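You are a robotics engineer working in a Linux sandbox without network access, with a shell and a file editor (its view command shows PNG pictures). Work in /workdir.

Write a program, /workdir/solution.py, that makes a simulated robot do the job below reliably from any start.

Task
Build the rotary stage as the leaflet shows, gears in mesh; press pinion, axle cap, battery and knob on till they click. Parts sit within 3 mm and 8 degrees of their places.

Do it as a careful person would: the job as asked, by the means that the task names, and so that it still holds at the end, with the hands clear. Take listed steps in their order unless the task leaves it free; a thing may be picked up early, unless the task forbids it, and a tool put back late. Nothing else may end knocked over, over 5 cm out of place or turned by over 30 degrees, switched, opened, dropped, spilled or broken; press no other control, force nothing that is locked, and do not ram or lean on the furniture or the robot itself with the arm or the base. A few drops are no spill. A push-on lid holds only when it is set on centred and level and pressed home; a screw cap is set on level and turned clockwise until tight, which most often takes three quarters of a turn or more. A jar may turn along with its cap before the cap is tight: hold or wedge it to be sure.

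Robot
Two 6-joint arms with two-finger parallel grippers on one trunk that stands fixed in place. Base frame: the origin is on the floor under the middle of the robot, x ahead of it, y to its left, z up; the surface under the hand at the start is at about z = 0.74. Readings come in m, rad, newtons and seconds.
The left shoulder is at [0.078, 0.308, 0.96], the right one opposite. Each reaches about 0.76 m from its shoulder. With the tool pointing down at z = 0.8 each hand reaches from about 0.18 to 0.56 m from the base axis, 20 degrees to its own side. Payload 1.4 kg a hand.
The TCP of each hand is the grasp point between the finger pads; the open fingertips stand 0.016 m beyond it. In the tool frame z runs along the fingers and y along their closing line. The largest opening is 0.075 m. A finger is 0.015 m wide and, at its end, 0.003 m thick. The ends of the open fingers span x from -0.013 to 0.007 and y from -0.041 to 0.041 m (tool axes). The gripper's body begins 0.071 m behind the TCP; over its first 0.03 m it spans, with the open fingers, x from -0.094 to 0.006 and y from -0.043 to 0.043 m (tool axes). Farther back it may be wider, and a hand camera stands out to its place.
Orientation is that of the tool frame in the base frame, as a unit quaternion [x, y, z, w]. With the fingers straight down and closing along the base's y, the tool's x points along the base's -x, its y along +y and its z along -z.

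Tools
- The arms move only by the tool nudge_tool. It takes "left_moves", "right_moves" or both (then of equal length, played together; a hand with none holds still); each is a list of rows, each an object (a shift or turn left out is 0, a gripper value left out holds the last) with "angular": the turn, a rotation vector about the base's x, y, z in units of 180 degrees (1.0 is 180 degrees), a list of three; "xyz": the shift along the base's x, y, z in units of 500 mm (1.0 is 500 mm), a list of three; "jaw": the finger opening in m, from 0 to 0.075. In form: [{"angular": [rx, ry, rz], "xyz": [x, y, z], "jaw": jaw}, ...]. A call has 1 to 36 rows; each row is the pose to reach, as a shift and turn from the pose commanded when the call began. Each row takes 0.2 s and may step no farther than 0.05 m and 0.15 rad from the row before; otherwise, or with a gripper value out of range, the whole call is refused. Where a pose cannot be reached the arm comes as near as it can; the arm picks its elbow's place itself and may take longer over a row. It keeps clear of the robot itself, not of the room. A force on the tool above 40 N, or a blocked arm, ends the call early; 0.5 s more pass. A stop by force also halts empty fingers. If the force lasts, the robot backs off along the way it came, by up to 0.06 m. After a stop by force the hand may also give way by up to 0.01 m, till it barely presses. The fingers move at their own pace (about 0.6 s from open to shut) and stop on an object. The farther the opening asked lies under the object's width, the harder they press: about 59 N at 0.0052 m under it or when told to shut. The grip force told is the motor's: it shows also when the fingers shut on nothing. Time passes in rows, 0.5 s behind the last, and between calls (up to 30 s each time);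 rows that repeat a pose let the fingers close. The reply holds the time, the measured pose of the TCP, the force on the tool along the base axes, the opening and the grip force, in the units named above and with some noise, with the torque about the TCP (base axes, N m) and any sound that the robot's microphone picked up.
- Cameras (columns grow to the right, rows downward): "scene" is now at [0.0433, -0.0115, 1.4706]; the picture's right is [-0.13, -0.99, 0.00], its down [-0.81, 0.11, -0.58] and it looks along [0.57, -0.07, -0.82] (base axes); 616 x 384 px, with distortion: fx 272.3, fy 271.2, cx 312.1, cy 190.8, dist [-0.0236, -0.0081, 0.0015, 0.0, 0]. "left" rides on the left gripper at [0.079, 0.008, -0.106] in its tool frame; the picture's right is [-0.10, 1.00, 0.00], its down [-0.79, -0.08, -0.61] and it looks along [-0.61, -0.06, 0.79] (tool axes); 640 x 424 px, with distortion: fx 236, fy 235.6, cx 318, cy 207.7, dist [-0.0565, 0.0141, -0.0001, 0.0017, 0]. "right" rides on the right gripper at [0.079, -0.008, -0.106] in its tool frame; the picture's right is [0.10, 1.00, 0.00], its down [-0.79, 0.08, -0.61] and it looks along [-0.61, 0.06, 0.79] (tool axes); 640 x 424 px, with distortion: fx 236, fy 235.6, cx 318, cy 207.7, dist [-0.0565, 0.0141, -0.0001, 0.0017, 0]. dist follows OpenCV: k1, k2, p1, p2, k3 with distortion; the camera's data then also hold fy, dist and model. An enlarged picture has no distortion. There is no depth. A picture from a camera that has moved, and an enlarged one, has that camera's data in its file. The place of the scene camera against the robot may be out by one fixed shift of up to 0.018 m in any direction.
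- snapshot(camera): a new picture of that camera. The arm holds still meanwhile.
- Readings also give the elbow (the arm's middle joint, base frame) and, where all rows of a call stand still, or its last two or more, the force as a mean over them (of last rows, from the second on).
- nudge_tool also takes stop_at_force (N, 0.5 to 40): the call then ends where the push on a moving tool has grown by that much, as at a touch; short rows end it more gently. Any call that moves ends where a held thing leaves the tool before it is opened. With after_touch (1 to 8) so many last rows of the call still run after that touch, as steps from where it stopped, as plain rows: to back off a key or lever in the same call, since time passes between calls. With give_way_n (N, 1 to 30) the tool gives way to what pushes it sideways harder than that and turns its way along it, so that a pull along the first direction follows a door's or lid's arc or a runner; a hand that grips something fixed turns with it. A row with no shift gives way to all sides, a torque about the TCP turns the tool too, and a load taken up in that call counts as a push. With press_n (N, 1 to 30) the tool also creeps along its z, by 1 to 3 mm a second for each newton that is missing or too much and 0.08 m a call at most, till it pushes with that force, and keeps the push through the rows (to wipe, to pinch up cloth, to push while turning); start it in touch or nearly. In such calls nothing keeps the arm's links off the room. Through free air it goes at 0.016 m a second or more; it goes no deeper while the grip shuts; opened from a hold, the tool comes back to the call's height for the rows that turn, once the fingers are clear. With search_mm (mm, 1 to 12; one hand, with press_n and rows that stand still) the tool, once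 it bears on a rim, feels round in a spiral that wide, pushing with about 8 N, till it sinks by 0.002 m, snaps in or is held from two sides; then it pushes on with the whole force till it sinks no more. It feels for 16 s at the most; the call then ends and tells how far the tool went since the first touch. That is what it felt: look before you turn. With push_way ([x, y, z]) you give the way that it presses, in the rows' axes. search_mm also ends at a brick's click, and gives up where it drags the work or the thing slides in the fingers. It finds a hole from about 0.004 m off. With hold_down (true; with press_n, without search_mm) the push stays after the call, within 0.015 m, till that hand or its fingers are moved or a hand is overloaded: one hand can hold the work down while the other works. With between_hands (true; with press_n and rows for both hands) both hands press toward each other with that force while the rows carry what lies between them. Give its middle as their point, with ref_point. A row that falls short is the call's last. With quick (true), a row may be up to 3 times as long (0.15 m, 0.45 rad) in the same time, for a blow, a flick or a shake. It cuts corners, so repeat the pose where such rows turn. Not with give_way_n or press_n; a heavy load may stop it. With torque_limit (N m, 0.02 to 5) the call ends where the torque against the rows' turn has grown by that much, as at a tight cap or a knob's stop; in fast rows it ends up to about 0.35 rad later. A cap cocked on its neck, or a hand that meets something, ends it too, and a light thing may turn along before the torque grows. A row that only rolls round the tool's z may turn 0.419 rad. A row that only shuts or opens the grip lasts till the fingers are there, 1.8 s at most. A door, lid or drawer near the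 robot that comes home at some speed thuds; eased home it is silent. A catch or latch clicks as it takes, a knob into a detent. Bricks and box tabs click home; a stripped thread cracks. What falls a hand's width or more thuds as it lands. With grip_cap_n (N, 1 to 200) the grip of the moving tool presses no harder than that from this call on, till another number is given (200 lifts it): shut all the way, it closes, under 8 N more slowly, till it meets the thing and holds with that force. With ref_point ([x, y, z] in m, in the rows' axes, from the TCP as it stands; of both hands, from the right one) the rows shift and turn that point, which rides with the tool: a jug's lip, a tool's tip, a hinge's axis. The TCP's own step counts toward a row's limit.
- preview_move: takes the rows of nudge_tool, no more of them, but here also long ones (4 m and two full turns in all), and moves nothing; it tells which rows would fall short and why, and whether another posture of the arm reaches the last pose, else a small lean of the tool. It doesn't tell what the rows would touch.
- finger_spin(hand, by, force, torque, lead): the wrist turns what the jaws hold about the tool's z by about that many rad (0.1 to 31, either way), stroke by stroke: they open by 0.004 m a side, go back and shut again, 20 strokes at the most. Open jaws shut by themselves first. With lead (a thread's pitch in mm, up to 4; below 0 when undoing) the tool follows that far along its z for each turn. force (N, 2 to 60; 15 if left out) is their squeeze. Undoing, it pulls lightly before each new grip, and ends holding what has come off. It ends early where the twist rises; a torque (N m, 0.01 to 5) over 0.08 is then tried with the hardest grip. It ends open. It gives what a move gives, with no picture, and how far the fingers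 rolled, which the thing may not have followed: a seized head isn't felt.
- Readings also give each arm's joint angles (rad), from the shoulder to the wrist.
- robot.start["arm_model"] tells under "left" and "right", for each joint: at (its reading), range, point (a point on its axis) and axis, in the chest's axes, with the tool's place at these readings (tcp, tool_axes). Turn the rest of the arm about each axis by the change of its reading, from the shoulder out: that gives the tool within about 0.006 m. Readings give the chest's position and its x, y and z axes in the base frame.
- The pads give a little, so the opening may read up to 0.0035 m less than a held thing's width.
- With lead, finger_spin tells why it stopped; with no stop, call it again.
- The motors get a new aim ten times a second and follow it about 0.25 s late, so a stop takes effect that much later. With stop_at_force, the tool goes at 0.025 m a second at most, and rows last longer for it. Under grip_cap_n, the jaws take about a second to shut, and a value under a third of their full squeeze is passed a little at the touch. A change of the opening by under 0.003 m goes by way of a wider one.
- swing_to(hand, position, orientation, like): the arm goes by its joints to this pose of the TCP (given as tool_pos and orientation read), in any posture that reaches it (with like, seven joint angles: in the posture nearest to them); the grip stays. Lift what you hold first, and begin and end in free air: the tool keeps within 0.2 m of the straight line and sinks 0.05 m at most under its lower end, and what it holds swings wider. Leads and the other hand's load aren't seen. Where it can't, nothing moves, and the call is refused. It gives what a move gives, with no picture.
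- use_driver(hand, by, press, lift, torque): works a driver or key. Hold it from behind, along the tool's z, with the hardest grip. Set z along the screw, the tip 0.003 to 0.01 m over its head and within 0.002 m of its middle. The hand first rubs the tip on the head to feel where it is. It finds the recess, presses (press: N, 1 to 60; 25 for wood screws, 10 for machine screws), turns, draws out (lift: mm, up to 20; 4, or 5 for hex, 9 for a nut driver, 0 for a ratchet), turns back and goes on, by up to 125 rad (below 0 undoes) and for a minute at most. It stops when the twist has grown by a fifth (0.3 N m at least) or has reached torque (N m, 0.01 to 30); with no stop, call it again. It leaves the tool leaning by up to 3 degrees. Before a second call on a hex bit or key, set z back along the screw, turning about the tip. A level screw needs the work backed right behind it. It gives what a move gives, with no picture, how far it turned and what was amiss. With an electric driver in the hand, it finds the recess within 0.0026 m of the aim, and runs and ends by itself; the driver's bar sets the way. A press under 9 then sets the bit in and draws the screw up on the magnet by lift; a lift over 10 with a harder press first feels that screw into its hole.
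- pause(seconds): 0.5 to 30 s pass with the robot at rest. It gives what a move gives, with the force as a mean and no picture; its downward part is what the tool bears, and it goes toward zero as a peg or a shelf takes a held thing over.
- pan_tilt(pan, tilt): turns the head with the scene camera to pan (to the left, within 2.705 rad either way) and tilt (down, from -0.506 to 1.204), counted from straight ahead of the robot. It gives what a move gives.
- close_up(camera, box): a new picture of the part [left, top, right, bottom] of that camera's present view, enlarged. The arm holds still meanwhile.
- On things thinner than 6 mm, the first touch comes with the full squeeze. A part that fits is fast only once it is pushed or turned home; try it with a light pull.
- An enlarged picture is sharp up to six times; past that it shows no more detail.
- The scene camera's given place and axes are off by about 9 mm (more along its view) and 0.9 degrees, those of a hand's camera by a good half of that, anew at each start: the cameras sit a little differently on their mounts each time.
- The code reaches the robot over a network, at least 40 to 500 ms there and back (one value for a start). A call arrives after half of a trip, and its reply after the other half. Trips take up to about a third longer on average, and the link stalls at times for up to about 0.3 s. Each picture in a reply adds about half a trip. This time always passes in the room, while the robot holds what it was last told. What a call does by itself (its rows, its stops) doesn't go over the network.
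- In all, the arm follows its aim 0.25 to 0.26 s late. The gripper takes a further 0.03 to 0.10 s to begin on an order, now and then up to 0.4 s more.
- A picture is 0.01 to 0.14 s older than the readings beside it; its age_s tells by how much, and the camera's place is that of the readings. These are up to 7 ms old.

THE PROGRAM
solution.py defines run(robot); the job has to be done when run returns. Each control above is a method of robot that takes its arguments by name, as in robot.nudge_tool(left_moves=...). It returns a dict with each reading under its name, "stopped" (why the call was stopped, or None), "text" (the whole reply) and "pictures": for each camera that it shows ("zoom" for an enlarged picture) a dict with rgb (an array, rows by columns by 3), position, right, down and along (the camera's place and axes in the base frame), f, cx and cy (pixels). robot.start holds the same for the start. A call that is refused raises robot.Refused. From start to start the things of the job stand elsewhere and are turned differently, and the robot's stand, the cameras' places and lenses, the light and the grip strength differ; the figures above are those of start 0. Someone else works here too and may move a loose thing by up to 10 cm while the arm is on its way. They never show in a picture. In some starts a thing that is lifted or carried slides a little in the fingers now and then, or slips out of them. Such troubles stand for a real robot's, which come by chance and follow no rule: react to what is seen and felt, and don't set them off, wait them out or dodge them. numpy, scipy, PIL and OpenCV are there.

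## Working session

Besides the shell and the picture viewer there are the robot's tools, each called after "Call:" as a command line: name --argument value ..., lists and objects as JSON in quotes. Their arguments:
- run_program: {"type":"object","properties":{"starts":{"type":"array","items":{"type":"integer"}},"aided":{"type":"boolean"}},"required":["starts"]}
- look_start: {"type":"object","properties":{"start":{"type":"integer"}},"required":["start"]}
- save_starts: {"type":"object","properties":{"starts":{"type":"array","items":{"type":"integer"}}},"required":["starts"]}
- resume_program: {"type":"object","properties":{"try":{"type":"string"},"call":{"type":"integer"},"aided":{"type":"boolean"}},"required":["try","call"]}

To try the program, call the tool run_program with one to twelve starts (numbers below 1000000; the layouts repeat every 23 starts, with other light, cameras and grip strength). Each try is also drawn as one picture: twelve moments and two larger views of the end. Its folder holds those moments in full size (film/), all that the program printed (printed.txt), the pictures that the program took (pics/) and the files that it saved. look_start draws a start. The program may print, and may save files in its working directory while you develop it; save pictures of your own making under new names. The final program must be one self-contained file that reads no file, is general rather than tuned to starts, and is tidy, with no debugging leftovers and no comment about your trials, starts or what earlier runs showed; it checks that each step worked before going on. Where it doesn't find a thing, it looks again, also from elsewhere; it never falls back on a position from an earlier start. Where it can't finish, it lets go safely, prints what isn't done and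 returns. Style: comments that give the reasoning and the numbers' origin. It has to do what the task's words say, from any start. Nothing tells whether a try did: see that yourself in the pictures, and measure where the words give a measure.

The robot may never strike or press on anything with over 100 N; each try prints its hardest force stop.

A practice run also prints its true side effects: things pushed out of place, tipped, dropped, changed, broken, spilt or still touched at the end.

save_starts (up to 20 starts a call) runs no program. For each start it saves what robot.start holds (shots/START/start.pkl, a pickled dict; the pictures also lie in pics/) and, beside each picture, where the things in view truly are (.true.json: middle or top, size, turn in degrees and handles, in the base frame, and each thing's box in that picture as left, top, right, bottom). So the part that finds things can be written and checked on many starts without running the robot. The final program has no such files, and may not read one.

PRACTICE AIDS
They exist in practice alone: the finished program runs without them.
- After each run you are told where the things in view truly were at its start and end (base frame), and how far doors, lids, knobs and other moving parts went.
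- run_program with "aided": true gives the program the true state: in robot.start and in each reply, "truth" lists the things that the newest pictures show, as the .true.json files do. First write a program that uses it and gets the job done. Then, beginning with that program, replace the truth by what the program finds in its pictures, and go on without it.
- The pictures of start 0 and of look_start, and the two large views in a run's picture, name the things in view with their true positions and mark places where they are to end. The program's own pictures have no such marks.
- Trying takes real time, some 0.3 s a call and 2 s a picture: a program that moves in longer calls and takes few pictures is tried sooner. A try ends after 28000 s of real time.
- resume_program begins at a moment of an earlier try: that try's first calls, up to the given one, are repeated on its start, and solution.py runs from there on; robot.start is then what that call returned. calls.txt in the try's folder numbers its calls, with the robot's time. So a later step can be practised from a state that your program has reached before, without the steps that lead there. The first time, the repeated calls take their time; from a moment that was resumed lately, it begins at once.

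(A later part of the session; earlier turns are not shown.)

```bash
cd /workdir; cat src/c_vision.py
```

```text
# ---------------------------------------------------------------- fitting shapes to pictures

class View:
    """An enlarged picture, which is a plain pinhole picture."""

    def __init__(self, picture):
        self.rgb = picture["rgb"].astype(np.float32)
        self.size = np.array(self.rgb.shape[1::-1])
        self.f, self.centre = picture["f"], np.array([picture["cx"], picture["cy"]])
        self.camera = camera_pose(picture)
        self.blind, self.height_doubt = [], 2.5  # what rides with the camera; how sure its height is (mm)

    def pixels(self, points):
        return self.centre + self.f * points[..., :2] / np.maximum(points[..., 2:], 1.0)

    def rays(self, pixels):
        flat = (np.asarray(pixels, float) - self.centre) / self.f
        return np.concatenate([flat, np.ones(flat.shape[:-1] + (1,))], -1)

    def holds(self, pixels, border):
        return np.all((pixels >= border) & (pixels <= self.size - 1 - border), -1)

    def colours(self, pixels, blur=0.0):
        image = cv2.GaussianBlur(self.rgb, (0, 0), blur) if blur > 0.4 else self.rgb
        pixels = pixels.astype(np.float32)
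        return cv2.remap(image, pixels[..., 0], pixels[..., 1], cv2.INTER_LINEAR, borderMode=cv2.BORDER_REPLICATE)


def camera_pose(picture):
    left, _, right = np.linalg.svd(np.array([picture["right"], picture["down"], picture["along"]]).T)
    return pose(1000 * np.array(picture["position"]), left @ right)


def hidden(points, others):
    """Which points (camera frame) lie behind one of the others, given as (solids, pose) pairs."""
    result = np.zeros(len(points), bool)
    for solids, frame in others:
        back = inverse(frame)
        local = carry(back, points)
        for solid in solids:
            result |= solid.hides(local, back[:3, 3])
    return result


class Edges:
    """The points of a body's edges that a view should show, with their normals in the picture."""

    def __init__(self, view, solids, frame, others=(), step=2.0, border=4):
        rows = np.vstack([solid.edges(inverse(frame)[:3, 3], step) for solid in solids])
        points = carry(frame, rows[:, :3])
        pixels = view.pixels(points)
        along = view.pixels(points + 0.1 * rows[:, 3:6] @ frame[:3, :3].T) - pixels
        out = view.pixels(points + 0.1 * rows[:, 6:9] @ frame[:3, :3].T) - pixels
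        normals = unit(along[:, ::-1] * (1, -1))
        normals *= np.where(np.einsum("ij,ij->i", normals, out) < 0, -1, 1)[:, None]
        # An edge seen nearly end on has no clear direction in the picture.
        keep = (points[:, 2] > 20) & view.holds(pixels, border)
        keep &= np.linalg.norm(along, axis=1) * points[:, 2] / view.f > 0.025
        keep[keep] = ~hidden(points[keep], [(solids, frame), *others])
        self.view, self.keep, self.points, self.depths = view, keep, rows[keep, :3], points[keep, 2]
        self.pixels, self.normals, self.mix = pixels[keep], normals[keep], rows[keep, 9].astype(int)

    def falls(self, pixels, blur):
        """How much each edge's mix falls across it at these pixels (edges x places x 2)."""
        across = self.normals[:, None] * max(1.0, blur)
        change = self.view.colours(pixels - across, blur) - self.view.colours(pixels + across, blur)
        fall = np.einsum("ijk,ik->ij", change, MIX_WEIGHTS[self.mix])
        return np.where((self.mix == MIX_NAMES.index(EITHER))[:, None], np.abs(fall), fall)

    def seek(self, reach):
        """Finds the best edge within reach (pixels) of each point: its offset, and its worth from 0 to 1."""
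        stride = max(0.5, reach / 10)
        offsets = np.arange(-math.ceil(reach / stride) - 1, math.ceil(reach / stride) + 2) * stride
        fall = self.falls(self.pixels[:, None] + offsets[:, None] * self.normals[:, None], max(0.8, stride))
        mid = fall[:, 1:-1]
        peaks = (mid >= fall[:, :-2]) & (mid > fall[:, 2:]) & (mid > FAINTEST)
        merit = peaks * np.sqrt(np.clip(mid, 0, 60)) * np.exp(-0.5 * (offsets[1:-1] / (0.6 * reach)) ** 2)
        row, best = np.arange(len(fall)), merit.argmax(1) + 1
        before, top, after = fall[row, best - 1], fall[row, best], fall[row, best + 1]
        offset = offsets[best] + stride * np.clip(0.5 * (after - before) / np.maximum(2 * top - before - after, 1e-3), -1, 1)
        return offset, (merit.max(1) > 0) * np.clip(top / CLEAR, 0, 1)


FAINTEST, CLEAR = 2.5, 14.0  # grey levels across an edge: just above the grain, and beyond doubt


def doubt(shift, turn, axes=np.eye(3)):
    """The weights of a prior pose from its spreads (mm, degrees), each one number or three along axes."""
    weights = np.zeros((6, 6))
    weights[:3, :3] = axes @ np.diag(np.ones(3) / np.square(turn)) @ axes.T
    weights[3:, 3:] = axes @ np.diag(np.ones(3) / np.square(shift)) @ axes.T
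    return weights


class Fit:
    """The pose in the camera's frame at which a body's edges lie on those of one or more views.

    The prior pose counts with the weights given, for turns about pivot. Each round seeks edges within
    a smaller reach (mm across the line of sight). Afterward, share tells how much of the outline
    was found where it should be, found how many mm of edge that is, and spread how sure the pose is.
    """

    def __init__(self, views, solids, prior, weights, pivot, reaches, others=(), begin=None, step=1.5):
        self.frame = prior if begin is None else begin
        self.share, self.found, self.spread = 0.0, 0.0, np.linalg.inv(weights)
        for reach in reaches:
            marks = [self.gather(view, solids, others, step * max(1.0, reach / 2), reach) for view in views]
            marks = np.vstack(marks)
            if len(marks) < 6:
                self.share = self.found = 0.0
                return
            for narrow in (1.0, 0.7, 0.5, 0.35, 0.35):
                miss = self.improve(marks, prior, weights, pivot, narrow)
            good = (marks[:, 6] > 0.25) & (np.abs(miss) < np.maximum(0.3 * marks[:, 8], 2 * marks[:, 7]))
            self.share, self.found = good.mean(), good.sum() * step * max(1.0, reach / 2)
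            self.marks, self.good = marks, good

    def gather(self, view, solids, others, step, reach):
        """Rows of (point, normal, place of the edge found, worth, noise, reach), as tangents of angles."""
        edges = Edges(view, solids, self.frame, others, step)
        if not len(edges.points):
            return np.zeros((0, 9))
        pixels = max(2.0, reach * view.f / np.median(edges.depths))
        offset, worth = edges.seek(pixels)
        place = np.einsum("ij,ij->i", edges.normals, edges.pixels - view.centre) + offset
        # Neighbouring points share their errors, so noise is per 4 mm of edge: 0.3 pixels and 0.06 mm.
        noise = np.hypot(np.hypot(0.3, 0.04 * pixels) / view.f, 0.06 / edges.depths)
        return np.c_[edges.points, edges.normals, place / view.f, worth, noise * max(1.0, 4 / step) ** 0.5,
                     np.full(len(place), pixels / view.f)]

    def improve(self, marks, prior, weights, pivot, narrow):
        """One Gauss-Newton step, with Tukey's weights against edges of other things."""
        points, normals = carry(self.frame, marks[:, :3]), marks[:, 3:5]
        centre = carry(self.frame @ inverse(prior), pivot)
        place = np.einsum("ij,ij->i", normals, points[:, :2] / points[:, 2:])
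        miss = marks[:, 5] - place
        slope = np.c_[normals, -place] / points[:, 2:]
        jacobian = np.c_[np.radians(np.cross(points - centre, slope)), slope]
        limit = np.maximum(1.5 * narrow * marks[:, 8], 2 * marks[:, 7])
        weight = marks[:, 6] * np.clip(1 - (miss / limit) ** 2, 0, 1) ** 2 / marks[:, 7] ** 2
        off = np.r_[spin_of(self.frame[:3, :3] @ prior[:3, :3].T), centre - pivot]
        self.spread = np.linalg.inv(jacobian.T @ (weight[:, None] * jacobian) + weights)
        change = self.spread @ (jacobian.T @ (weight * miss) - weights @ off)
        self.frame = pose(change[3:]) @ turned(self.frame, change[:3], centre)
        return miss


def sweep(view, solids, frames, reach, others=(), step=3.0, keep=1):
    """Slides each of the trial poses over the picture by up to reach (mm) and gives the best matches."""
    results = []
    for frame in frames:
        edges = Edges(view, solids, frame, others, step)
        if len(edges.points) < 6:
            continue
        depth = np.median(edges.depths)
        stride = max(1.0, reach * view.f / depth / 12)
        grid = np.arange(-12, 13) * stride
        shifts = np.stack(np.meshgrid(grid, grid), -1).reshape(-1, 2)
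        score = np.tanh(edges.falls(edges.pixels[:, None] + shifts, 0.7 * stride) / (1.5 * CLEAR)).mean(0)
        best = score.argmax()
        middle = edges.pixels.mean(0)
        ray, moved = view.rays(middle), view.rays(middle + shifts[best])
        results.append((score[best], pose(depth * (moved - ray)) @ frame))
    return sorted(results, key=lambda result: -result[0])[:keep]
```

```bash
cd /workdir; cat src/d_arm.py
```

```text
# ---------------------------------------------------------------- the arms

# From the robot's arm model: each joint's offset from the one before with the arm straight up, its
# axis and its range. Angles count from that upright posture.
UPPER_ARM, FOREARM, WRIST, WRIST_TO_TCP = 264.0, 252.24, 74.0, np.array([44, 0, 166.3])
OFFSETS = [(0, 0, 0), (20, 0, 0), (0, 0, UPPER_ARM), (0, 0, FOREARM), (0, 0, WRIST), (0, 0, 0)]
AXES = np.array([(0, 0, 1), (0, 1, 0), (0, 1, 0), (0, 1, 0), (-1, 0, 0), (0, 0, -1)], float)
LOWEST, HIGHEST = np.array([-120, -88, 0, -74, -88, -118]), np.array([120, 118, 161, 101.8, 88, 118])
SHOULDERS = {"left": (60, 300, 960), "right": (60, -300, 960)}
BENCH = 740.0  # the table's height in the robot's frame, as the robot is told it
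DOWN = np.diag([-1.0, 1.0, -1.0])
TIP = np.array([0, 0, 15.8])


def tool_turn(yaw, tilt, roll=0.0):
    """Fingers down and facing yaw, then swung forward by tilt, then rolled about their own line."""
    return spin((0, 0, yaw)) @ spin((0, -tilt, 0)) @ DOWN @ spin((0, 0, roll))


def joint_frames(angles):
    """The frames of the six joints and of the tool, from the shoulder."""
    frames = [np.eye(4)]
    for offset, axis, angle in zip(OFFSETS, AXES, angles):
        frames.append(frames[-1] @ pose(offset, spin(axis * angle)))
    return frames[1:] + [frames[-1] @ pose(WRIST_TO_TCP)]


def joint_angles(tools):
    """The inverse of joint_frames for any number of tool poses. Out of reach, the elbow comes out as 0."""
    turn = tools[..., :3, :3] @ DOWN
    wrist = tools[..., :3, 3] - tools[..., :3, :3] @ WRIST_TO_TCP
    swing = np.arctan2(wrist[..., 1], wrist[..., 0])
    cos, sin = np.cos(swing)[..., None], np.sin(swing)[..., None]
    ahead, aside = cos * turn[..., 0, :] + sin * turn[..., 1, :], cos * turn[..., 1, :] - sin * turn[..., 0, :]
    pitch = np.arctan2(ahead[..., 2], turn[..., 2, 2])
    out = np.hypot(wrist[..., 0], wrist[..., 1]) - OFFSETS[1][0] + WRIST * np.sin(pitch)
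    up = wrist[..., 2] + WRIST * np.cos(pitch)
    elbow = np.arccos(np.clip((out ** 2 + up ** 2 - UPPER_ARM ** 2 - FOREARM ** 2) / (2 * UPPER_ARM * FOREARM), -1, 1))
    lift = np.arctan2(out, up) - np.arctan2(FOREARM * np.sin(elbow), UPPER_ARM + FOREARM * np.cos(elbow))
    return np.degrees(np.stack([swing, lift, elbow, pitch + np.pi - lift - elbow,
                                -np.arcsin(np.clip(aside[..., 2], -1, 1)), np.arctan2(aside[..., 0], aside[..., 1])], -1))


def gravity_levers(angles):
    """How far out the hand hangs from the shoulder, elbow and wrist, in units of 100 mm."""
    frames = joint_frames(angles)
    weight = carry(frames[-1], (-40, 0, -120))
    return np.array([0, *[(weight - frame[:3, 3]) @ toward(angles[0]) for frame in frames[1:4]], 0, 0]) / 100


class Trouble(Exception):
    """A step did not go as it should; the caller decides how to go on."""


class Link:
    """The robot, with its newest readings and what its microphone has picked up."""

    def __init__(self, robot):
        self.robot, self.reply, self.clicks = robot, robot.start, 0

    def act(self, name, **arguments):
        try:
            self.reply = getattr(self.robot, name)(**arguments)
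        except self.robot.Refused as refusal:
            raise Trouble(f"the robot refused {name}: {refusal}") from None
        self.clicks += any(sound in str(self.reply.get("heard")) for sound in ("snap", "click"))
        return self.reply

    def enlarge(self, camera, centre, half_width):
        """A picture of the camera's view around a pixel; the box is kept within the view."""
        size = np.array(self.robot.start["pictures"][camera]["rgb"].shape[1::-1])
        half = np.clip(half_width, size[0] / 12, size[0] / 2) * size / size[0]
        centre = np.clip(centre, half, size - half)
        box = [int(value) for value in (*(centre - half), *(centre + half))]
        return View(self.robot.close_up(camera=camera, box=box)["pictures"]["zoom"])

    def picture(self, camera, frame, points, margin):
        """A picture that holds the points and margin (mm) around them, from a camera at frame."""
        lens, local = self.robot.start["pictures"][camera], carry(inverse(frame), points)
        depths = np.maximum(local[:, 2:], 30)
        pixels, border = lens["f"] * local[:, :2] / depths + (lens["cx"], lens["cy"]), lens["f"] * margin / depths
        low, high = (pixels - border).min(0), (pixels + border).max(0)
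        return self.enlarge(camera, (low + high) / 2, np.max((high - low) * (0.5, 0.78)))


class Hand:
    """One arm, steered by where its tool truly is in the base's frame rather than by its readings.

    The difference is learnt from pictures of the base with a Kalman filter. Its state holds where the
    shoulder stands, each joint's offset and sag, the turn of the camera on its mount, and a local rest
    (backlash and all else) that fades as the hand moves on.
    """

    STAND, OFFSET, SAG, MOUNT, LOCAL = slice(0, 3), slice(3, 9), slice(9, 15), slice(15, 18), slice(18, 24)
    SPREADS = np.array([12, 12, 8] + [2, 3, 3, 3, 3, 3.5] + [0.4] * 6 + [0.5] * 3 + [0.2] * 3 + [1.3] * 3)

    def __init__(self, link, side):
        self.link, self.side, self.shoulder = link, side, pose(UP * (TABLE - BENCH)) @ pose(SHOULDERS[side])
        self.given_mount = inverse(self.reading) @ camera_pose(link.robot.start["pictures"][side])
        self.mount, self.state, self.spread = self.given_mount, np.zeros(24), np.diag(self.SPREADS ** 2)
        self.part, self.held, self.width = None, None, 0  # what the fingers hold, its pose in them, its width
        self.placed = False  # till the base is found, the robot's own axes stand in for its frame

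    def stand(self, robot_frame):
        """Takes the robot's pose in the base's frame, which is only roughly known, and learns anew."""
        self.shoulder, self.placed = robot_frame @ pose(SHOULDERS[self.side]), True
        self.state, self.spread = np.zeros(24), np.diag(self.SPREADS ** 2)

    def told(self, name):
        return np.array(self.link.reply[f"{self.side}_{name}"])

    @property
    def reading(self):
        return pose(1000 * self.told("tool_pos"), Rotation.from_quat(self.told("orientation")).as_matrix())

    @property
    def opening(self):
        return 1000 * float(self.told("grip_width"))

    @property
    def push(self):
        """How hard the tool presses down (N). Upright forces show little of the joints' friction."""
        return float(self.told("ft_force")[2])

    @property
    def tool(self):
        return self.true_pose(self.reading, self.state)

    def true_pose(self, reading, state):
        angles = joint_angles(pose(np.negative(SHOULDERS[self.side])) @ reading)
        angles = angles + state[self.OFFSET] + state[self.SAG] * gravity_levers(angles)
        tool = pose(state[self.STAND]) @ self.shoulder @ joint_frames(angles)[-1]
        local = state[self.LOCAL]
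        return pose(local[3:]) @ turned(tool, local[:3], tool[:3, 3])

    def eye(self, state=None):
        """The camera's pose in the tool's frame."""
        return turned(self.mount, (self.state if state is None else state)[self.MOUNT], TIP)

    def angles_for(self, tools):
        """Near enough the joint readings at which the tool takes these poses."""
        angles = joint_angles(inverse(pose(self.state[self.STAND]) @ self.shoulder) @ tools)
        usual_levers = np.array([0, 4.8, 2.6, 0.3, 0, 0])
        return angles - (self.state[self.OFFSET] + self.state[self.SAG] * usual_levers) * (angles[..., 2:3] > 0)

    def reading_for(self, tool):
        reading = pose(SHOULDERS[self.side]) @ joint_frames(self.angles_for(tool))[-1]
        for _ in range(3):
            reading = reading @ inverse(self.true_pose(reading, self.state)) @ tool
        return reading

    # Moves. They count from the pose that is read rather than from the one last commanded: the
    # friction offset between the two then cancels as long as the joints keep their direction.

    def send(self, readings, jaw=None, **options):
        """Plays one row for each pose, in calls of 20 rows so that no turn nears half a circle."""
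        start = before = self.reading
        for first in range(0, len(readings), 20):
            batch = readings[first:first + 20]
            rows = [{"xyz": ((row[:3, 3] - start[:3, 3]) / 500).tolist(),
                     "angular": (spin_of(row[:3, :3] @ start[:3, :3].T) / 180).tolist(),
                     **({} if jaw is None else {"jaw": float(np.clip(jaw, 0, 75)) / 1000})} for row in batch]
            reply = self.link.act("nudge_tool", **{f"{self.side}_moves": rows}, **options)
            start = batch[-1]
            if reply["stopped"]:
                break
        # The local error keeps for about 100 mm; any move may cross the backlash.
        gone = np.linalg.norm(self.reading[:3, 3] - before[:3, 3]) + 3 * np.linalg.norm(spin_of(inverse(before) @ self.reading))
        kept = np.r_[np.ones(18), np.full(6, math.exp(-gone / 100))]
        self.state, self.spread = kept * self.state, np.outer(kept, kept) * self.spread
        self.spread += np.diag(self.SPREADS ** 2 * np.r_[np.zeros(18), np.maximum(1 - kept[18:] ** 2, 0.3)])
        return reply["stopped"]

    def rows_through(self, readings, stride):
        """Cuts straight lines through the poses into rows of stride (mm) and 8 degrees at the most."""
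        rows, last = [], self.reading
        for goal in readings:
            shift, turn = goal[:3, 3] - last[:3, 3], spin_of(goal[:3, :3] @ last[:3, :3].T)
            count = math.ceil(max(np.linalg.norm(shift) / stride, np.linalg.norm(turn) / 8, 1e-6))
            rows += [pose(last[:3, 3] + shift * k / count, spin(turn * k / count) @ last[:3, :3])
                     for k in range(1, count + 1)]
            last = goal
        return rows

    def move(self, *tools, stride=20, jaw=None, **options):
        """Goes straight through the poses; the last row is held once so that the arm catches up."""
        rows = self.rows_through([self.reading_for(tool) for tool in tools], stride)
        return self.send(rows + rows[-1:], jaw, **options)

    def shift(self, by, **options):
        return self.move(self.within_reach(pose(by) @ self.tool), **options)

    def set_jaw(self, opening):
        self.send([self.reading] * 2, opening)

    def travel(self, goal, height, jaw=None):
        """Rises to height (of the TCP), swings over the goal and comes down on it.

        The swing blends joint angles and corrects the place to an arc about the shoulder, so it
        neither leaves the arm's reach nor takes the wrist round through its stop. It comes no
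        nearer to the leaflet than its ends do.
        """
        start = self.tool
        ends = [self.within_reach(pose(UP * max(0, height - end[2, 3])) @ end) for end in (start, goal)]
        angles = [self.angles_for(end) for end in ends]
        heights = [self.reading_for(end)[2, 3] for end in ends]
        over = []
        for share in np.linspace(0, 1, 2 + int(np.abs(angles[1] - angles[0]).max() / 7))[1:-1]:
            reading = pose(SHOULDERS[self.side]) @ joint_frames(angles[0] + share * (angles[1] - angles[0]))[-1]
            reading[2, 3] = max(reading[2, 3], min(heights))
            beyond = self.true_pose(reading, self.state)[1, 3] - max(start[1, 3], goal[1, 3], 140)
            over.append(pose(-self.shoulder[1, :3] * max(0, beyond) * self.placed) @ reading)
        path = [self.reading_for(ends[0]), *over, self.reading_for(ends[1]), self.reading_for(goal)]
        rows = self.rows_through(path, 30 if self.part else 45)
        if self.send(rows + rows[-1:], jaw):
            raise Trouble(f"the {self.side} arm was stopped on its way: {self.link.reply['stopped']}")

    def within_reach(self, tool):
        """The pose, drawn in toward the shoulder as far as it takes to keep the elbow bent."""
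        inward = unit((self.shoulder[:3, 3] - tool[:3, 3]) * (1, 1, 0))
        for _ in range(40):
            if self.angles_for(tool)[2] > 8:
                break
            tool = pose(2 * inward) @ tool
        return tool

    # Pictures

    def look(self, points, margin):
        """A picture of the points. Its camera pose is the true one, and it notes the reading."""
        view = self.link.picture(self.side, self.tool @ self.eye(), np.atleast_2d(points), margin)
        view.reading = view.camera @ inverse(self.given_mount)
        view.camera, view.blind = self.true_pose(view.reading, self.state) @ self.eye(), self.in_the_way()
        return view

    def in_the_way(self, margin=1.5, load=True):
        """The fingers and their load, as things that hide others from the hand's camera."""
        frame = inverse(self.eye())
        things = [(fingers(self.opening, margin=margin), frame)]
        return things + ([(self.part.kind.solids, frame @ self.held)] if self.part and load else [])

    def find_fingers(self):
        """Finds where the camera truly sits. The gap between the open fingers gives its distance."""
        view, prior, solids = self.look(carry(self.tool, TIP), 62), inverse(self.given_mount), fingers(self.opening, DARK)
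        trials = [pose(prior[:3, 3] * more) @ prior for more in np.arange(-0.1, 0.11, 0.025)]
        fit = max((Fit([view], solids, prior, doubt(6, 0.1), carry(prior, TIP), (3, 2, 1, 0.7, 0.5), begin=begin, step=0.5)
                   for _, begin in sweep(view, solids, trials, 12, step=1.0, keep=2)), key=lambda fit: fit.share)
        if fit.share < 0.45:
            raise Trouble(f"the {self.side} camera doesn't show its fingers clearly")
        self.mount = inverse(fit.frame)

    def check_grip(self):
        """The opening reads up to 3.5 mm under a held part's width; empty fingers shut further."""
        if not self.width - 5 < self.opening < self.width + 3:
            raise Trouble(f"the {self.part.kind.name} is not in the fingers as it should be")

    def fit_load(self, view, weights, reaches, begin=None):
        tool = inverse(self.eye())
        return Fit([view], self.part.kind.solids, tool @ self.held, doubt(*weights, tool[:3, :3]), carry(tool, 8 * UP),
                   reaches, self.in_the_way(1.0, load=False), begin, 0.7)

    def see_load(self):
        """Measures how the part sits in the fingers, where it may have slid or turned."""
        self.check_grip()
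        kind, tool = self.part.kind, inverse(self.eye())
        view = self.look(carry(self.tool @ self.held, kind.middle), max(kind.radius, kind.height / 2) + 9)
        fit = self.fit_load(view, ((2, 1, 2), (1, 2, 2) if kind.period else (0.7, 1.2, 0.7)), (3, 2, 1.2, 0.7, 0.5))
        if fit.share < 0.75:
            trials = [tool @ turned(self.held, (0, angle, 0), 8 * UP) for angle in range(-24, 25, 6)]
            for _, begin in sweep(view, kind.solids, trials, 12, self.in_the_way(1.0, load=False), 1.0, keep=3):
                other = self.fit_load(view, ((6, 1, 6), (1, 10, 2)), (4, 3, 2, 1.2, 0.7, 0.5), begin)
                fit = other if other.share > fit.share + 0.08 else fit
        held = self.eye() @ fit.frame
        note("  load", f"{fit.share:.2f}", "slid", held[:3, 3] - self.held[:3, 3], "turn", spin_of(held[:3, :3] @ self.held[:3, :3].T))  #DBG
        if fit.share < 0.5:
            raise Trouble(f"the {self.side} camera doesn't show the {kind.name} in the fingers")
        self.held = held

    def follow_load(self, view):
        """Takes a closer look at the part if a wide picture shows it off where it sat."""
        fit, before = self.fit_load(view, ((1.5, 0.5, 1.5), (0.5, 1, 0.5)), (2.5, 1.5, 0.8)), self.held
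        corners = self.part.kind.corners
        if fit.share < 0.6 or np.abs(carry(self.eye() @ fit.frame, corners) - carry(before, corners)).max() > 1.0:
            self.see_load()
            view.blind = self.in_the_way()

    def find_base(self, view, things, pivot, learn=True):
        """Fits the base to a picture and gives the tool's true pose. Things (in the base's frame) hide it.

        An arm that presses on something bends by 0.25 mm a newton, and nothing is learnt from that.
        """
        def seen(state):
            return inverse(self.true_pose(view.reading, state) @ self.eye(state))

        def apart(frame, other):
            return np.r_[spin_of(frame[:3, :3] @ other[:3, :3].T), carry(frame, pivot) - carry(other, pivot)]

        def slopes(state):
            return np.array([apart(seen(state + 0.01 * step), seen(state)) for step in np.eye(24)]).T / 0.01

        prior, slope = seen(self.state), slopes(self.state)
        expected = slope @ self.spread @ slope.T + (0 if learn else np.diag([0.5] * 3 + [3] * 3) ** 2)
        others = view.blind + [(solids, prior @ frame) for solids, frame in things]

        def fit_from(begin, reaches):
            return Fit([view], BASE, prior, np.linalg.inv(expected), carry(prior, pivot), reaches, others, begin)

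        fit = fit_from(prior, (5, 3, 1.5, 0.8))
        if fit.share < 0.75:
            # A wrist that is off by up to 10 degrees turns the picture; the other errors mostly shift it.
            tool = inverse(self.eye())
            trials = [turned(prior, tool[:3, 2] * roll, tool[:3, 3]) for roll in range(-10, 11, 2)]
            fits = [fit_from(begin, (10, 6, 4, 3, 1.5, 0.8)) for _, begin in sweep(view, BASE, trials, 35, others, keep=4)]
            fit = max(fits + [fit], key=lambda fit: fit.share)
        if fit.share < 0.6 or fit.found < 80:
            raise Trouble(f"the {self.side} camera doesn't find the base")
        if learn:
            state = self.state
            for _ in range(3):
                slope = slopes(state)
                expected = slope @ self.spread @ slope.T
                gain = self.spread @ slope.T @ np.linalg.inv(expected)
                state = self.state + gain @ (apart(fit.frame, seen(state)) + slope @ (state - self.state))
            self.state, self.spread = state, self.spread - gain @ (expected - fit.spread) @ gain.T
        view.camera = inverse(fit.frame)
        return view.camera @ inverse(self.eye())
```

```bash
cd /workdir; cat src/e_plan.py src/f_scene.py
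```

```text
# ---------------------------------------------------------------- choosing hand and grip

TILTS = (-20, -10, 0, 10, 20, 27, 33, 38, 42, 46, 50, 54)
IMPOSSIBLE = 1e3
PICK_ROOM, RELEASE_ROOM = 14, 6  # how much wider than the part the fingers stand (mm)


def gripper_points(opening):
    """Points on the outside of fingers, body and camera in the tool's frame, some 5 mm apart below."""
    rings = np.vstack([np.linspace(FINGER[0], FINGER[1], 7), np.linspace(FINGER[1], FINGER[2], 7)[1:]])
    skin = np.vstack([np.linspace(rings[:, k], rings[:, k + 1], count, endpoint=False).reshape(-1, 3)
                      for k, count in enumerate((2, 5, 2))] + [rings[:, 3]]) + (0, opening / 2, 0)
    body = [(x, y, z) for y in np.linspace(-50, 50, 9) for x, z in
            [(8, -104), (8, -83), *[(x, -62) for x in np.linspace(-94, 8, 8)]]]
    camera = [(79 + x, y, z - 106) for y in (-20, -7, 7, 20) for x, z in circle(17, corners=10)]
    stalk = np.linspace((8, 0, -102), (62, 0, -102), 6)
    return np.vstack([skin, skin * (1, -1, 1), body, camera, stalk])


class Relief:
    """The heights of everything around a place, on a 1 mm grid, and of the same grown by margins."""

    MARGINS, HALF = (1, 2, 4, 6, 9), 220

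    def __init__(self, things, around):
        self.corner = np.round(around[:2]) - self.HALF
        heights = np.full((2 * self.HALF, 2 * self.HALF), TABLE, np.float32)
        blocks = []
        for solids, frame in things:
            for solid in solids:
                corners = carry(frame, solid.corners)
                outline = corners[:solid.count] if lean(frame) < 3 else corners[ConvexHull(corners[:, :2], qhull_options="QJ").vertices]
                blocks.append((corners[:, 2].max(), np.round(outline[:, :2] - self.corner).astype(np.int32)))
        for top, outline in sorted(blocks, key=lambda block: block[0]):
            cv2.fillPoly(heights, [outline], float(top))
        # The leaflet's easel: it leans back from a line 250 mm behind the middle of the base.
        x, y = np.meshgrid(*(self.corner[:, None] + np.arange(2 * self.HALF)))
        heights = np.maximum(heights, np.where(np.abs(x) < 250, 1.5 * (y - 250), TABLE)).astype(np.float32)
        self.grown = [cv2.dilate(heights, cv2.getStructuringElement(cv2.MORPH_ELLIPSE, (2 * margin + 1,) * 2))
                      for margin in self.MARGINS]

    def clearance(self, tools, opening):
        """The least gap (mm) at each tool pose. Fingertips may come right down on what is below them."""
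        local = gripper_points(opening)
        points = (local @ tools[:, :3, :3].transpose(0, 2, 1) + tools[:, None, :3, 3]).astype(np.float32)
        cells = np.clip(np.round(points[..., :2] - self.corner).astype(int), 0, 2 * self.HALF - 1)
        cells, ease = cells[..., 1] * 2 * self.HALF + cells[..., 0], np.where(local[:, 2] > -5, 30, 1)
        gaps = [np.minimum(margin, (points[..., 2] - grown.ravel()[cells] + 0.5) * ease)
                for margin, grown in zip(self.MARGINS, self.grown)]
        return np.max(gaps, 0).min(1)


def grip_pose(facing, tilt, low, flat):
    """The tool's pose in a part's frame with the lowest corner of the fingertips at height low.

    The part's axis runs through the middle of upright pads, and ever nearer to that corner the more
    they lean, so that the pads bear on it as far down as they can. On flat sides the whole
    overlap bears, so there leaning pads reach on past the axis.
    """
    turn = tool_turn(facing, tilt)
    corner = turn @ FINGER[0, 0 if tilt >= 0 else 3]
    ahead = flat * max(0, tilt) / 8 - math.copysign(5 - abs(tilt) / 12, tilt)
    return pose(UP * low - corner + toward(facing) * ahead, turn)


def effort(hand, tools, openings, relief):
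    """How awkward each tool pose is, from the arm's posture and the room around the hand."""
    cost = np.zeros(len(tools))
    for rise, least_bend in ((0, 13), (35, 8)):
        angles = hand.angles_for(pose(UP * rise) @ tools)
        slack = np.delete(np.minimum(angles - LOWEST, HIGHEST - angles), 2, 1).min(1)
        # The TCP keeps 200 mm ahead of the shoulders, clear of the deck that the arms stand on.
        ahead = carry(inverse(hand.shoulder), tools[:, :3, 3])[:, 0]
        cost += np.where((angles[:, 2] < least_bend) | (angles[:, 2] > 150) | (slack < 3) | (ahead < 120), IMPOSSIBLE,
                         (np.maximum(0, 42 - angles[:, 2]) / 16) ** 2 / 2 + (np.maximum(0, 14 - slack) / 8) ** 2 / 2)
    for opening in np.unique(openings):
        chosen = (cost < IMPOSSIBLE) & (openings == opening)
        if chosen.any():
            gap = relief.clearance(tools[chosen], opening)
            cost[chosen] += np.where(gap < 1, IMPOSSIBLE, ((9 - gap) / 4) ** 2)
    return cost


class Move:
    """One hand taking a part from where it is to a goal, with the tool's pose in the part's frame."""

    def __init__(self, cost, hand, grip, width, goal):
        self.cost, self.hand, self.grip, self.width, self.goal = cost, hand, grip, width, goal


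class Planner:
    """Weighs every grip on a part of one kind, for both hands, among the things given."""

    def __init__(self, hands, kind, things):
        self.hands, self.kind, self.things = hands, kind, things
        choices = list(itertools.product(TILTS, kind.lows, kind.grips))
        self.shape = (len(TILTS) * len(kind.lows), len(kind.grips))
        self.grips = np.array([grip_pose(facing, tilt, low, kind.period == 180) for tilt, low, (facing, _) in choices])
        self.widths = np.array([width for _, _, (_, width) in choices], float)
        self.facings = np.array([facing for facing, _ in kind.grips])
        # Nearly upright fingers bear best on a part and give the camera its best view.
        self.liking = np.array([((tilt - 8) / 35) ** 2 + 0.1 * kind.lows.index(low) for tilt, low, _ in choices])
        turns = self.facings[:, None] - self.facings
        self.alike = (np.abs(wrap(turns, kind.period)) < 1e-6) if kind.period else np.ones(turns.shape, bool)

    def costs(self, frame, room, more=()):
        relief = Relief([*self.things, *more], frame[:3, 3])
        return [(effort(hand, frame @ self.grips, self.widths + room, relief) + self.liking / 2).reshape(self.shape)
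                for hand in self.hands]

    def best(self, picking, placing, goal):
        """The cheapest pair of a grip and a twin of it that the part's symmetry allows at the goal."""
        total = np.array(picking)[..., None] + np.array(placing)[..., None, :] + np.where(self.alike, 0, IMPOSSIBLE)
        side, posture, first, second = np.unravel_index(total.argmin(), total.shape)
        index = np.ravel_multi_index((posture, first), self.shape)
        turn = upright(0, 0, 0, self.facings[second] - self.facings[first])
        return Move(total.min(), self.hands[side], self.grips[index], self.widths[index], goal @ turn)

    def free_spots(self):
        """Places on the table in a ring about the base, where the kit is laid out, with room all round."""
        relief, room = Relief(self.things, np.zeros(3)), self.kind.radius + 14
        for x, y in itertools.product(range(-180, 181, 30), range(-165, 166, 30)):
            cells = np.round(np.vstack([circle(room * share, (x, y), 16) for share in (0.3, 0.65, 1)]) - relief.corner)
            cells = np.clip(cells, 0, 2 * relief.HALF - 1).astype(int)
            if relief.grown[-1][cells[:, 1], cells[:, 0]].max() <= TABLE:
                yield x, y

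    def first_move(self, frame, goal, beneath=()):
        """The move to the goal, or where that is awkward, to a spot from which a new grip is easier."""
        picking, placing = self.costs(frame, PICK_ROOM, beneath), self.costs(goal, RELEASE_ROOM)
        move = self.best(picking, placing, goal)
        least = np.min(picking) + np.min(placing) + DETOUR
        if move.cost <= least or beneath or least >= IMPOSSIBLE:
            return move
        # Spots within easy reach of both arms come first.
        shoulders = np.array([hand.shoulder[:2, 3] for hand in self.hands])
        spots = sorted(self.free_spots(), key=lambda spot: np.linalg.norm(shoulders - spot, axis=1).max())
        yaws = range(0, 180, 30) if self.kind.period == 180 else [heading(frame[:3, 0])]
        for tried, spot in enumerate(spots[:8] + spots[8::5]):
            for yaw in yaws:
                halt = upright(*spot, TABLE, yaw)
                passing = self.costs(halt, PICK_ROOM)
                first = self.best(picking, passing, halt)
                first.cost += self.best(passing, placing, goal).cost + DETOUR
                move = min(move, first, key=lambda move: move.cost)
            if move.cost < least + 0.5 + 0.2 * tried:
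                break
        return move


DETOUR = 2.0  # the cost of setting a part down and gripping it anew


# ---------------------------------------------------------------- finding things on the table

# The stretch of table that belongs to this job, in the base's frame: the leaflet stands behind it,
# and other work lies to both sides.
NEAR, FAR = np.array([-560, -235]), np.array([560, 275])
HUES = {"red": (-20, 12), "orange": (12, 30), "yellow": (30, 70), "green": (90, 170), "blue": (205, 250)}


def silhouette(view, solids, frame):
    mask = np.zeros(view.size[::-1], np.uint8)
    for solid in solids:
        pixels = view.pixels(carry(inverse(view.camera) @ frame, solid.corners))
        cv2.fillConvexPoly(mask, cv2.convexHull(np.round(16 * np.clip(pixels, -4e3, 4e3)).astype(np.int32)), 1, shift=4)
    return mask


class Paints:
    """Which pixels of a view have which of the kit's colours. The grey table serves as white."""

    def __init__(self, view):
        self.view = view
        table = np.stack([*np.meshgrid(*np.linspace(NEAR, FAR, 60).T), np.full((60, 60), TABLE)], -1)
        pixels = view.pixels(carry(inverse(view.camera), table[np.abs(table[..., :2]).max(-1) > 110]))
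        pixels = pixels[view.holds(pixels, 0)]
        grey = np.median(view.colours(pixels[None])[0] if len(pixels) else view.rgb[0], 0)
        hue, depth, light = cv2.split(cv2.cvtColor(view.rgb / np.maximum(grey, 1), cv2.COLOR_RGB2HSV))
        self.masks = {name: (np.abs(wrap(hue - (low + high) / 2)) < (high - low) / 2) * np.clip(depth / 0.15 - 1.5, 0, 1)
                      for name, (low, high) in HUES.items()}
        self.masks[DARK] = (depth < 0.4) * np.clip((0.68 - light) / 0.15, 0, 1)

    def matches(self, kind, postures, things):
        """Yields (score, pose) wherever one of the postures fills its silhouette and no more with the
        kind's paint. The silhouettes of the things already known count neither for nor against.
        """
        view, free = self.view, np.ones(self.view.size[::-1], np.float32)
        for solids, frame in things:
            free[cv2.dilate(silhouette(view, solids, frame), np.ones((3, 3))) > 0] = 0
        mask = (self.masks[kind.paint] * free).astype(np.float32)
        corners = np.vstack([solid.corners for solid in kind.painted])
        middle, scale = corners.mean(0), view.f / np.linalg.norm(self.on_plane(view.size / 2, 0) - view.camera[:3, 3])
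        size = scale * np.sqrt(np.prod(np.sort(np.ptp(corners, axis=0))[1:]))
        blobs = cv2.GaussianBlur(mask, (0, 0), size / 4) - cv2.GaussianBlur(mask, (0, 0), size / 2)
        peaks = np.argwhere((blobs > 0.06) & (blobs == cv2.dilate(blobs, np.ones((int(size / 4) * 2 + 1,) * 2))))
        for pixel, posture in itertools.product(peaks[:, ::-1], postures):
            inner = carry(posture, middle)
            frame = pose(self.on_plane(pixel, inner[2]) - inner) @ posture
            if not (np.all(frame[:2, 3] > NEAR) and np.all(frame[:2, 3] < FAR)):
                continue
            inside = silhouette(view, kind.painted, frame)
            ring = cv2.dilate(inside, np.ones((2 * int(3 * scale) + 3,) * 2))
            x, y, width, height = cv2.boundingRect(ring)
            reach = int(max(width, height) / 3)
            box = np.s_[y:y + height + 2 * reach, x:x + width + 2 * reach]
            if min(x, y) == 0 or np.any((x + width, y + height) >= view.size):
                continue

            def share(shape):
                shape = shape[y:y + height, x:x + width].astype(np.float32)
                painted, counted = (cv2.matchTemplate(np.pad(image, reach)[box], shape, cv2.TM_CCORR) for image in (mask, free))
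                return painted / (0.75 * counted + 0.25 * shape.sum())

            _, score, _, best = cv2.minMaxLoc(share(inside) - share(ring - inside))
            yield score, pose(self.on_plane(pixel + best - reach, inner[2]) - inner) @ posture

    def on_plane(self, pixel, height):
        camera = self.view.camera
        ray = camera[:3, :3] @ self.view.rays(pixel)
        return camera[:3, 3] + ray * (height - camera[2, 3]) / min(ray[2], -0.05)


def around(view, things, place):
    """Those of the things that stand near enough to a place to hide it, in the camera's frame."""
    return [(solids, inverse(view.camera) @ frame) for solids, frame in things
            if np.linalg.norm(frame[:2, 3] - place[:2]) < 200]


def fit_part(view, kind, frames, others, reach, height_doubt):
    """The best fit of a part within reach (mm) of any of the poses, as (share of its outline, pose).

    It may slide and turn on what it lies on; its height is known to within height_doubt.
    """
    back, best = inverse(view.camera), (0.0, frames[0])
    weights = doubt((30, 30, height_doubt), (0.4, 0.4, 30 if kind.period or lean(frames[0]) > 5 else 0.1), back[:3, :3])
    for _, begin in sweep(view, kind.solids, [back @ frame for frame in frames], reach, others, 1.5, keep=3):
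        prior = view.camera @ begin
        prior[2, 3] = frames[0][2, 3]
        fit = Fit([view], kind.solids, back @ prior, weights, carry(back, prior[:3, 3]), (3, 2, 1.2, 0.7), others, begin, 1.0)
        if fit.share > best[0] and fit.found > 20:
            best = fit.share, view.camera @ fit.frame
    return best


def turns_of(kind, frame, span=36):
    """The pose in all turns that look different, within a span of degrees."""
    span = min(span, kind.period)
    return [turned(frame, UP * yaw, carry(frame, kind.middle)) for yaw in (np.arange(-span / 2, span / 2, min(9, span / 6)) if span else [0])]


def spot(kind, paints, things):
    """The pose of a part of this kind that is not among the things, or None.

    Its paint shows where to look; of those places, the one at which its edges fit best is taken.
    """
    level = TABLE + 20 * (kind.name == "platter")
    postures = [upright(0, 0, level, yaw) for yaw in (range(0, 180, 15) if kind.name == "battery" else [0])]
    matches = sorted(((score, frame, paint.view) for paint in paints for score, frame in paint.matches(kind, postures, things)),
                     key=lambda match: -match[0])
    tried, best = [], (1.15, None)
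    for score, frame, view in matches:
        if score < 0.35 or score + 0.9 < best[0] or len(tried) > 5:
            break
        if all(np.linalg.norm(frame[:3, 3] - other[:3, 3]) > 12 for other in tried):
            tried.append(frame)
            others = view.blind + around(view, [(BASE, np.eye(4)), *things], frame[:3, 3])
            trials = turns_of(kind, frame, 36 if kind.name == "battery" else 180)
            share, frame = fit_part(view, kind, trials, others, 4 + kind.radius / 4, view.height_doubt)
            if share > 0.6 and score + share > best[0]:
                best = score + share, frame
    return best[1]


class Head:
    """The scene camera. Its pose is taken from the base, so what it finds comes out in the base's frame."""

    def __init__(self, link):
        self.link, self.camera, self.robot_frame = link, None, None

    def look(self, points, margin):
        view = self.link.picture("scene", self.camera, np.atleast_2d(points), margin)
        view.camera, view.height_doubt = self.camera, 0.7
        return view

    def bright_squares(self, view):
        """Guesses at the base's pose in the robot's frame: 200 mm squares that are lighter on all sides."""
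        grid, guesses = np.arange(-130, 131) * 5.0, []
        for yaw in range(0, 90, 5):
            plane = upright(500, 0, BENCH - TABLE, yaw)
            points = carry(plane, np.stack([*np.meshgrid(grid, grid), np.zeros((len(grid),) * 2)], -1))
            pixels = view.pixels(carry(inverse(view.camera), points))
            light = np.log(view.colours(pixels).min(-1) + 10) * view.holds(pixels, 0)
            # Strips 160 x 15 mm, centred 10 mm within and 15 mm beyond each side.
            sides = [np.roll(strip, 18 * way, axis) - np.roll(strip, 23 * way, axis) for way in (1, -1)
                     for axis, strip in enumerate((cv2.blur(light, (33, 3)), cv2.blur(light, (3, 33))))]
            score = np.min(sides, 0) * (np.hypot(points[..., 0] - 500, points[..., 1]) < 480)
            best = np.unravel_index(score.argmax(), score.shape)
            guesses.append((score[best], upright(*points[best], yaw)))
        guesses.sort(key=lambda guess: -guess[0])
        return [frame for k, (_, frame) in enumerate(guesses)
                if all(np.linalg.norm(frame[:3, 3] - other[:3, 3]) > 60 for _, other in guesses[:k])][:2]

    def find_base(self, things):
        """Finds the base, turning the head if need be, and from it the poses of camera and robot."""
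        if self.camera is not None:
            prior = inverse(self.camera)
            fit = Fit([self.look(np.zeros(3), 135)], BASE, prior, doubt(1, 0.2), prior[:3, 3], (2, 1.5),
                      [(solids, prior @ frame) for solids, frame in things])
            if fit.share > 0.7 and np.linalg.norm(fit.frame[:3, 3] - prior[:3, 3]) < 1.5:
                return
        pan, tilt = self.link.reply["head pan, tilt"]
        for look in ((pan, tilt), (0.0, 1.0), (0.5, 0.9), (-0.5, 0.9)):
            if look != (pan, tilt):
                self.link.act("pan_tilt", pan=look[0], tilt=look[1])
            whole = self.link.enlarge("scene", np.zeros(2), math.inf)
            for guess in self.bright_squares(whole):
                view = self.link.picture("scene", whole.camera, guess[None, :3, 3], 135)
                fits = []
                for quarter in range(0, 360, 90):
                    prior = inverse(view.camera) @ guess @ upright(0, 0, 0, quarter)
                    others = [(solids, prior @ frame) for solids, frame in things]
                    _, begin = sweep(view, BASE, [prior @ upright(0, 0, 0, yaw) for yaw in (-4, -2, 0, 2, 4)], 15, others)[0]
                    weights = doubt(20, (1.5, 1.5, 5), prior[:3, :3])
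                    fits.append(Fit([view], BASE, prior, weights, prior[:3, 3], (6, 4, 2, 1.5), others, begin))
                fit = max(fits, key=lambda fit: fit.share)
                note("base", [round(float(fit.share), 2) for fit in fits])  #DBG
                if fit.share > 0.65:
                    base = view.camera @ fit.frame
                    self.camera = inverse(fit.frame)
                    self.robot_frame = inverse(upright(*base[:3, 3], heading(base[:3, 0])))
                    return
        raise Trouble("the base is nowhere to be seen")

    def tiles(self):
        """Four pictures that together show this job's stretch of the table."""
        size = (FAR - NEAR) / 2
        return [self.look([(*xy, TABLE) for xy in oblong(*size, at)], 45) for at in oblong(*size, (NEAR + FAR) / 2)]
```

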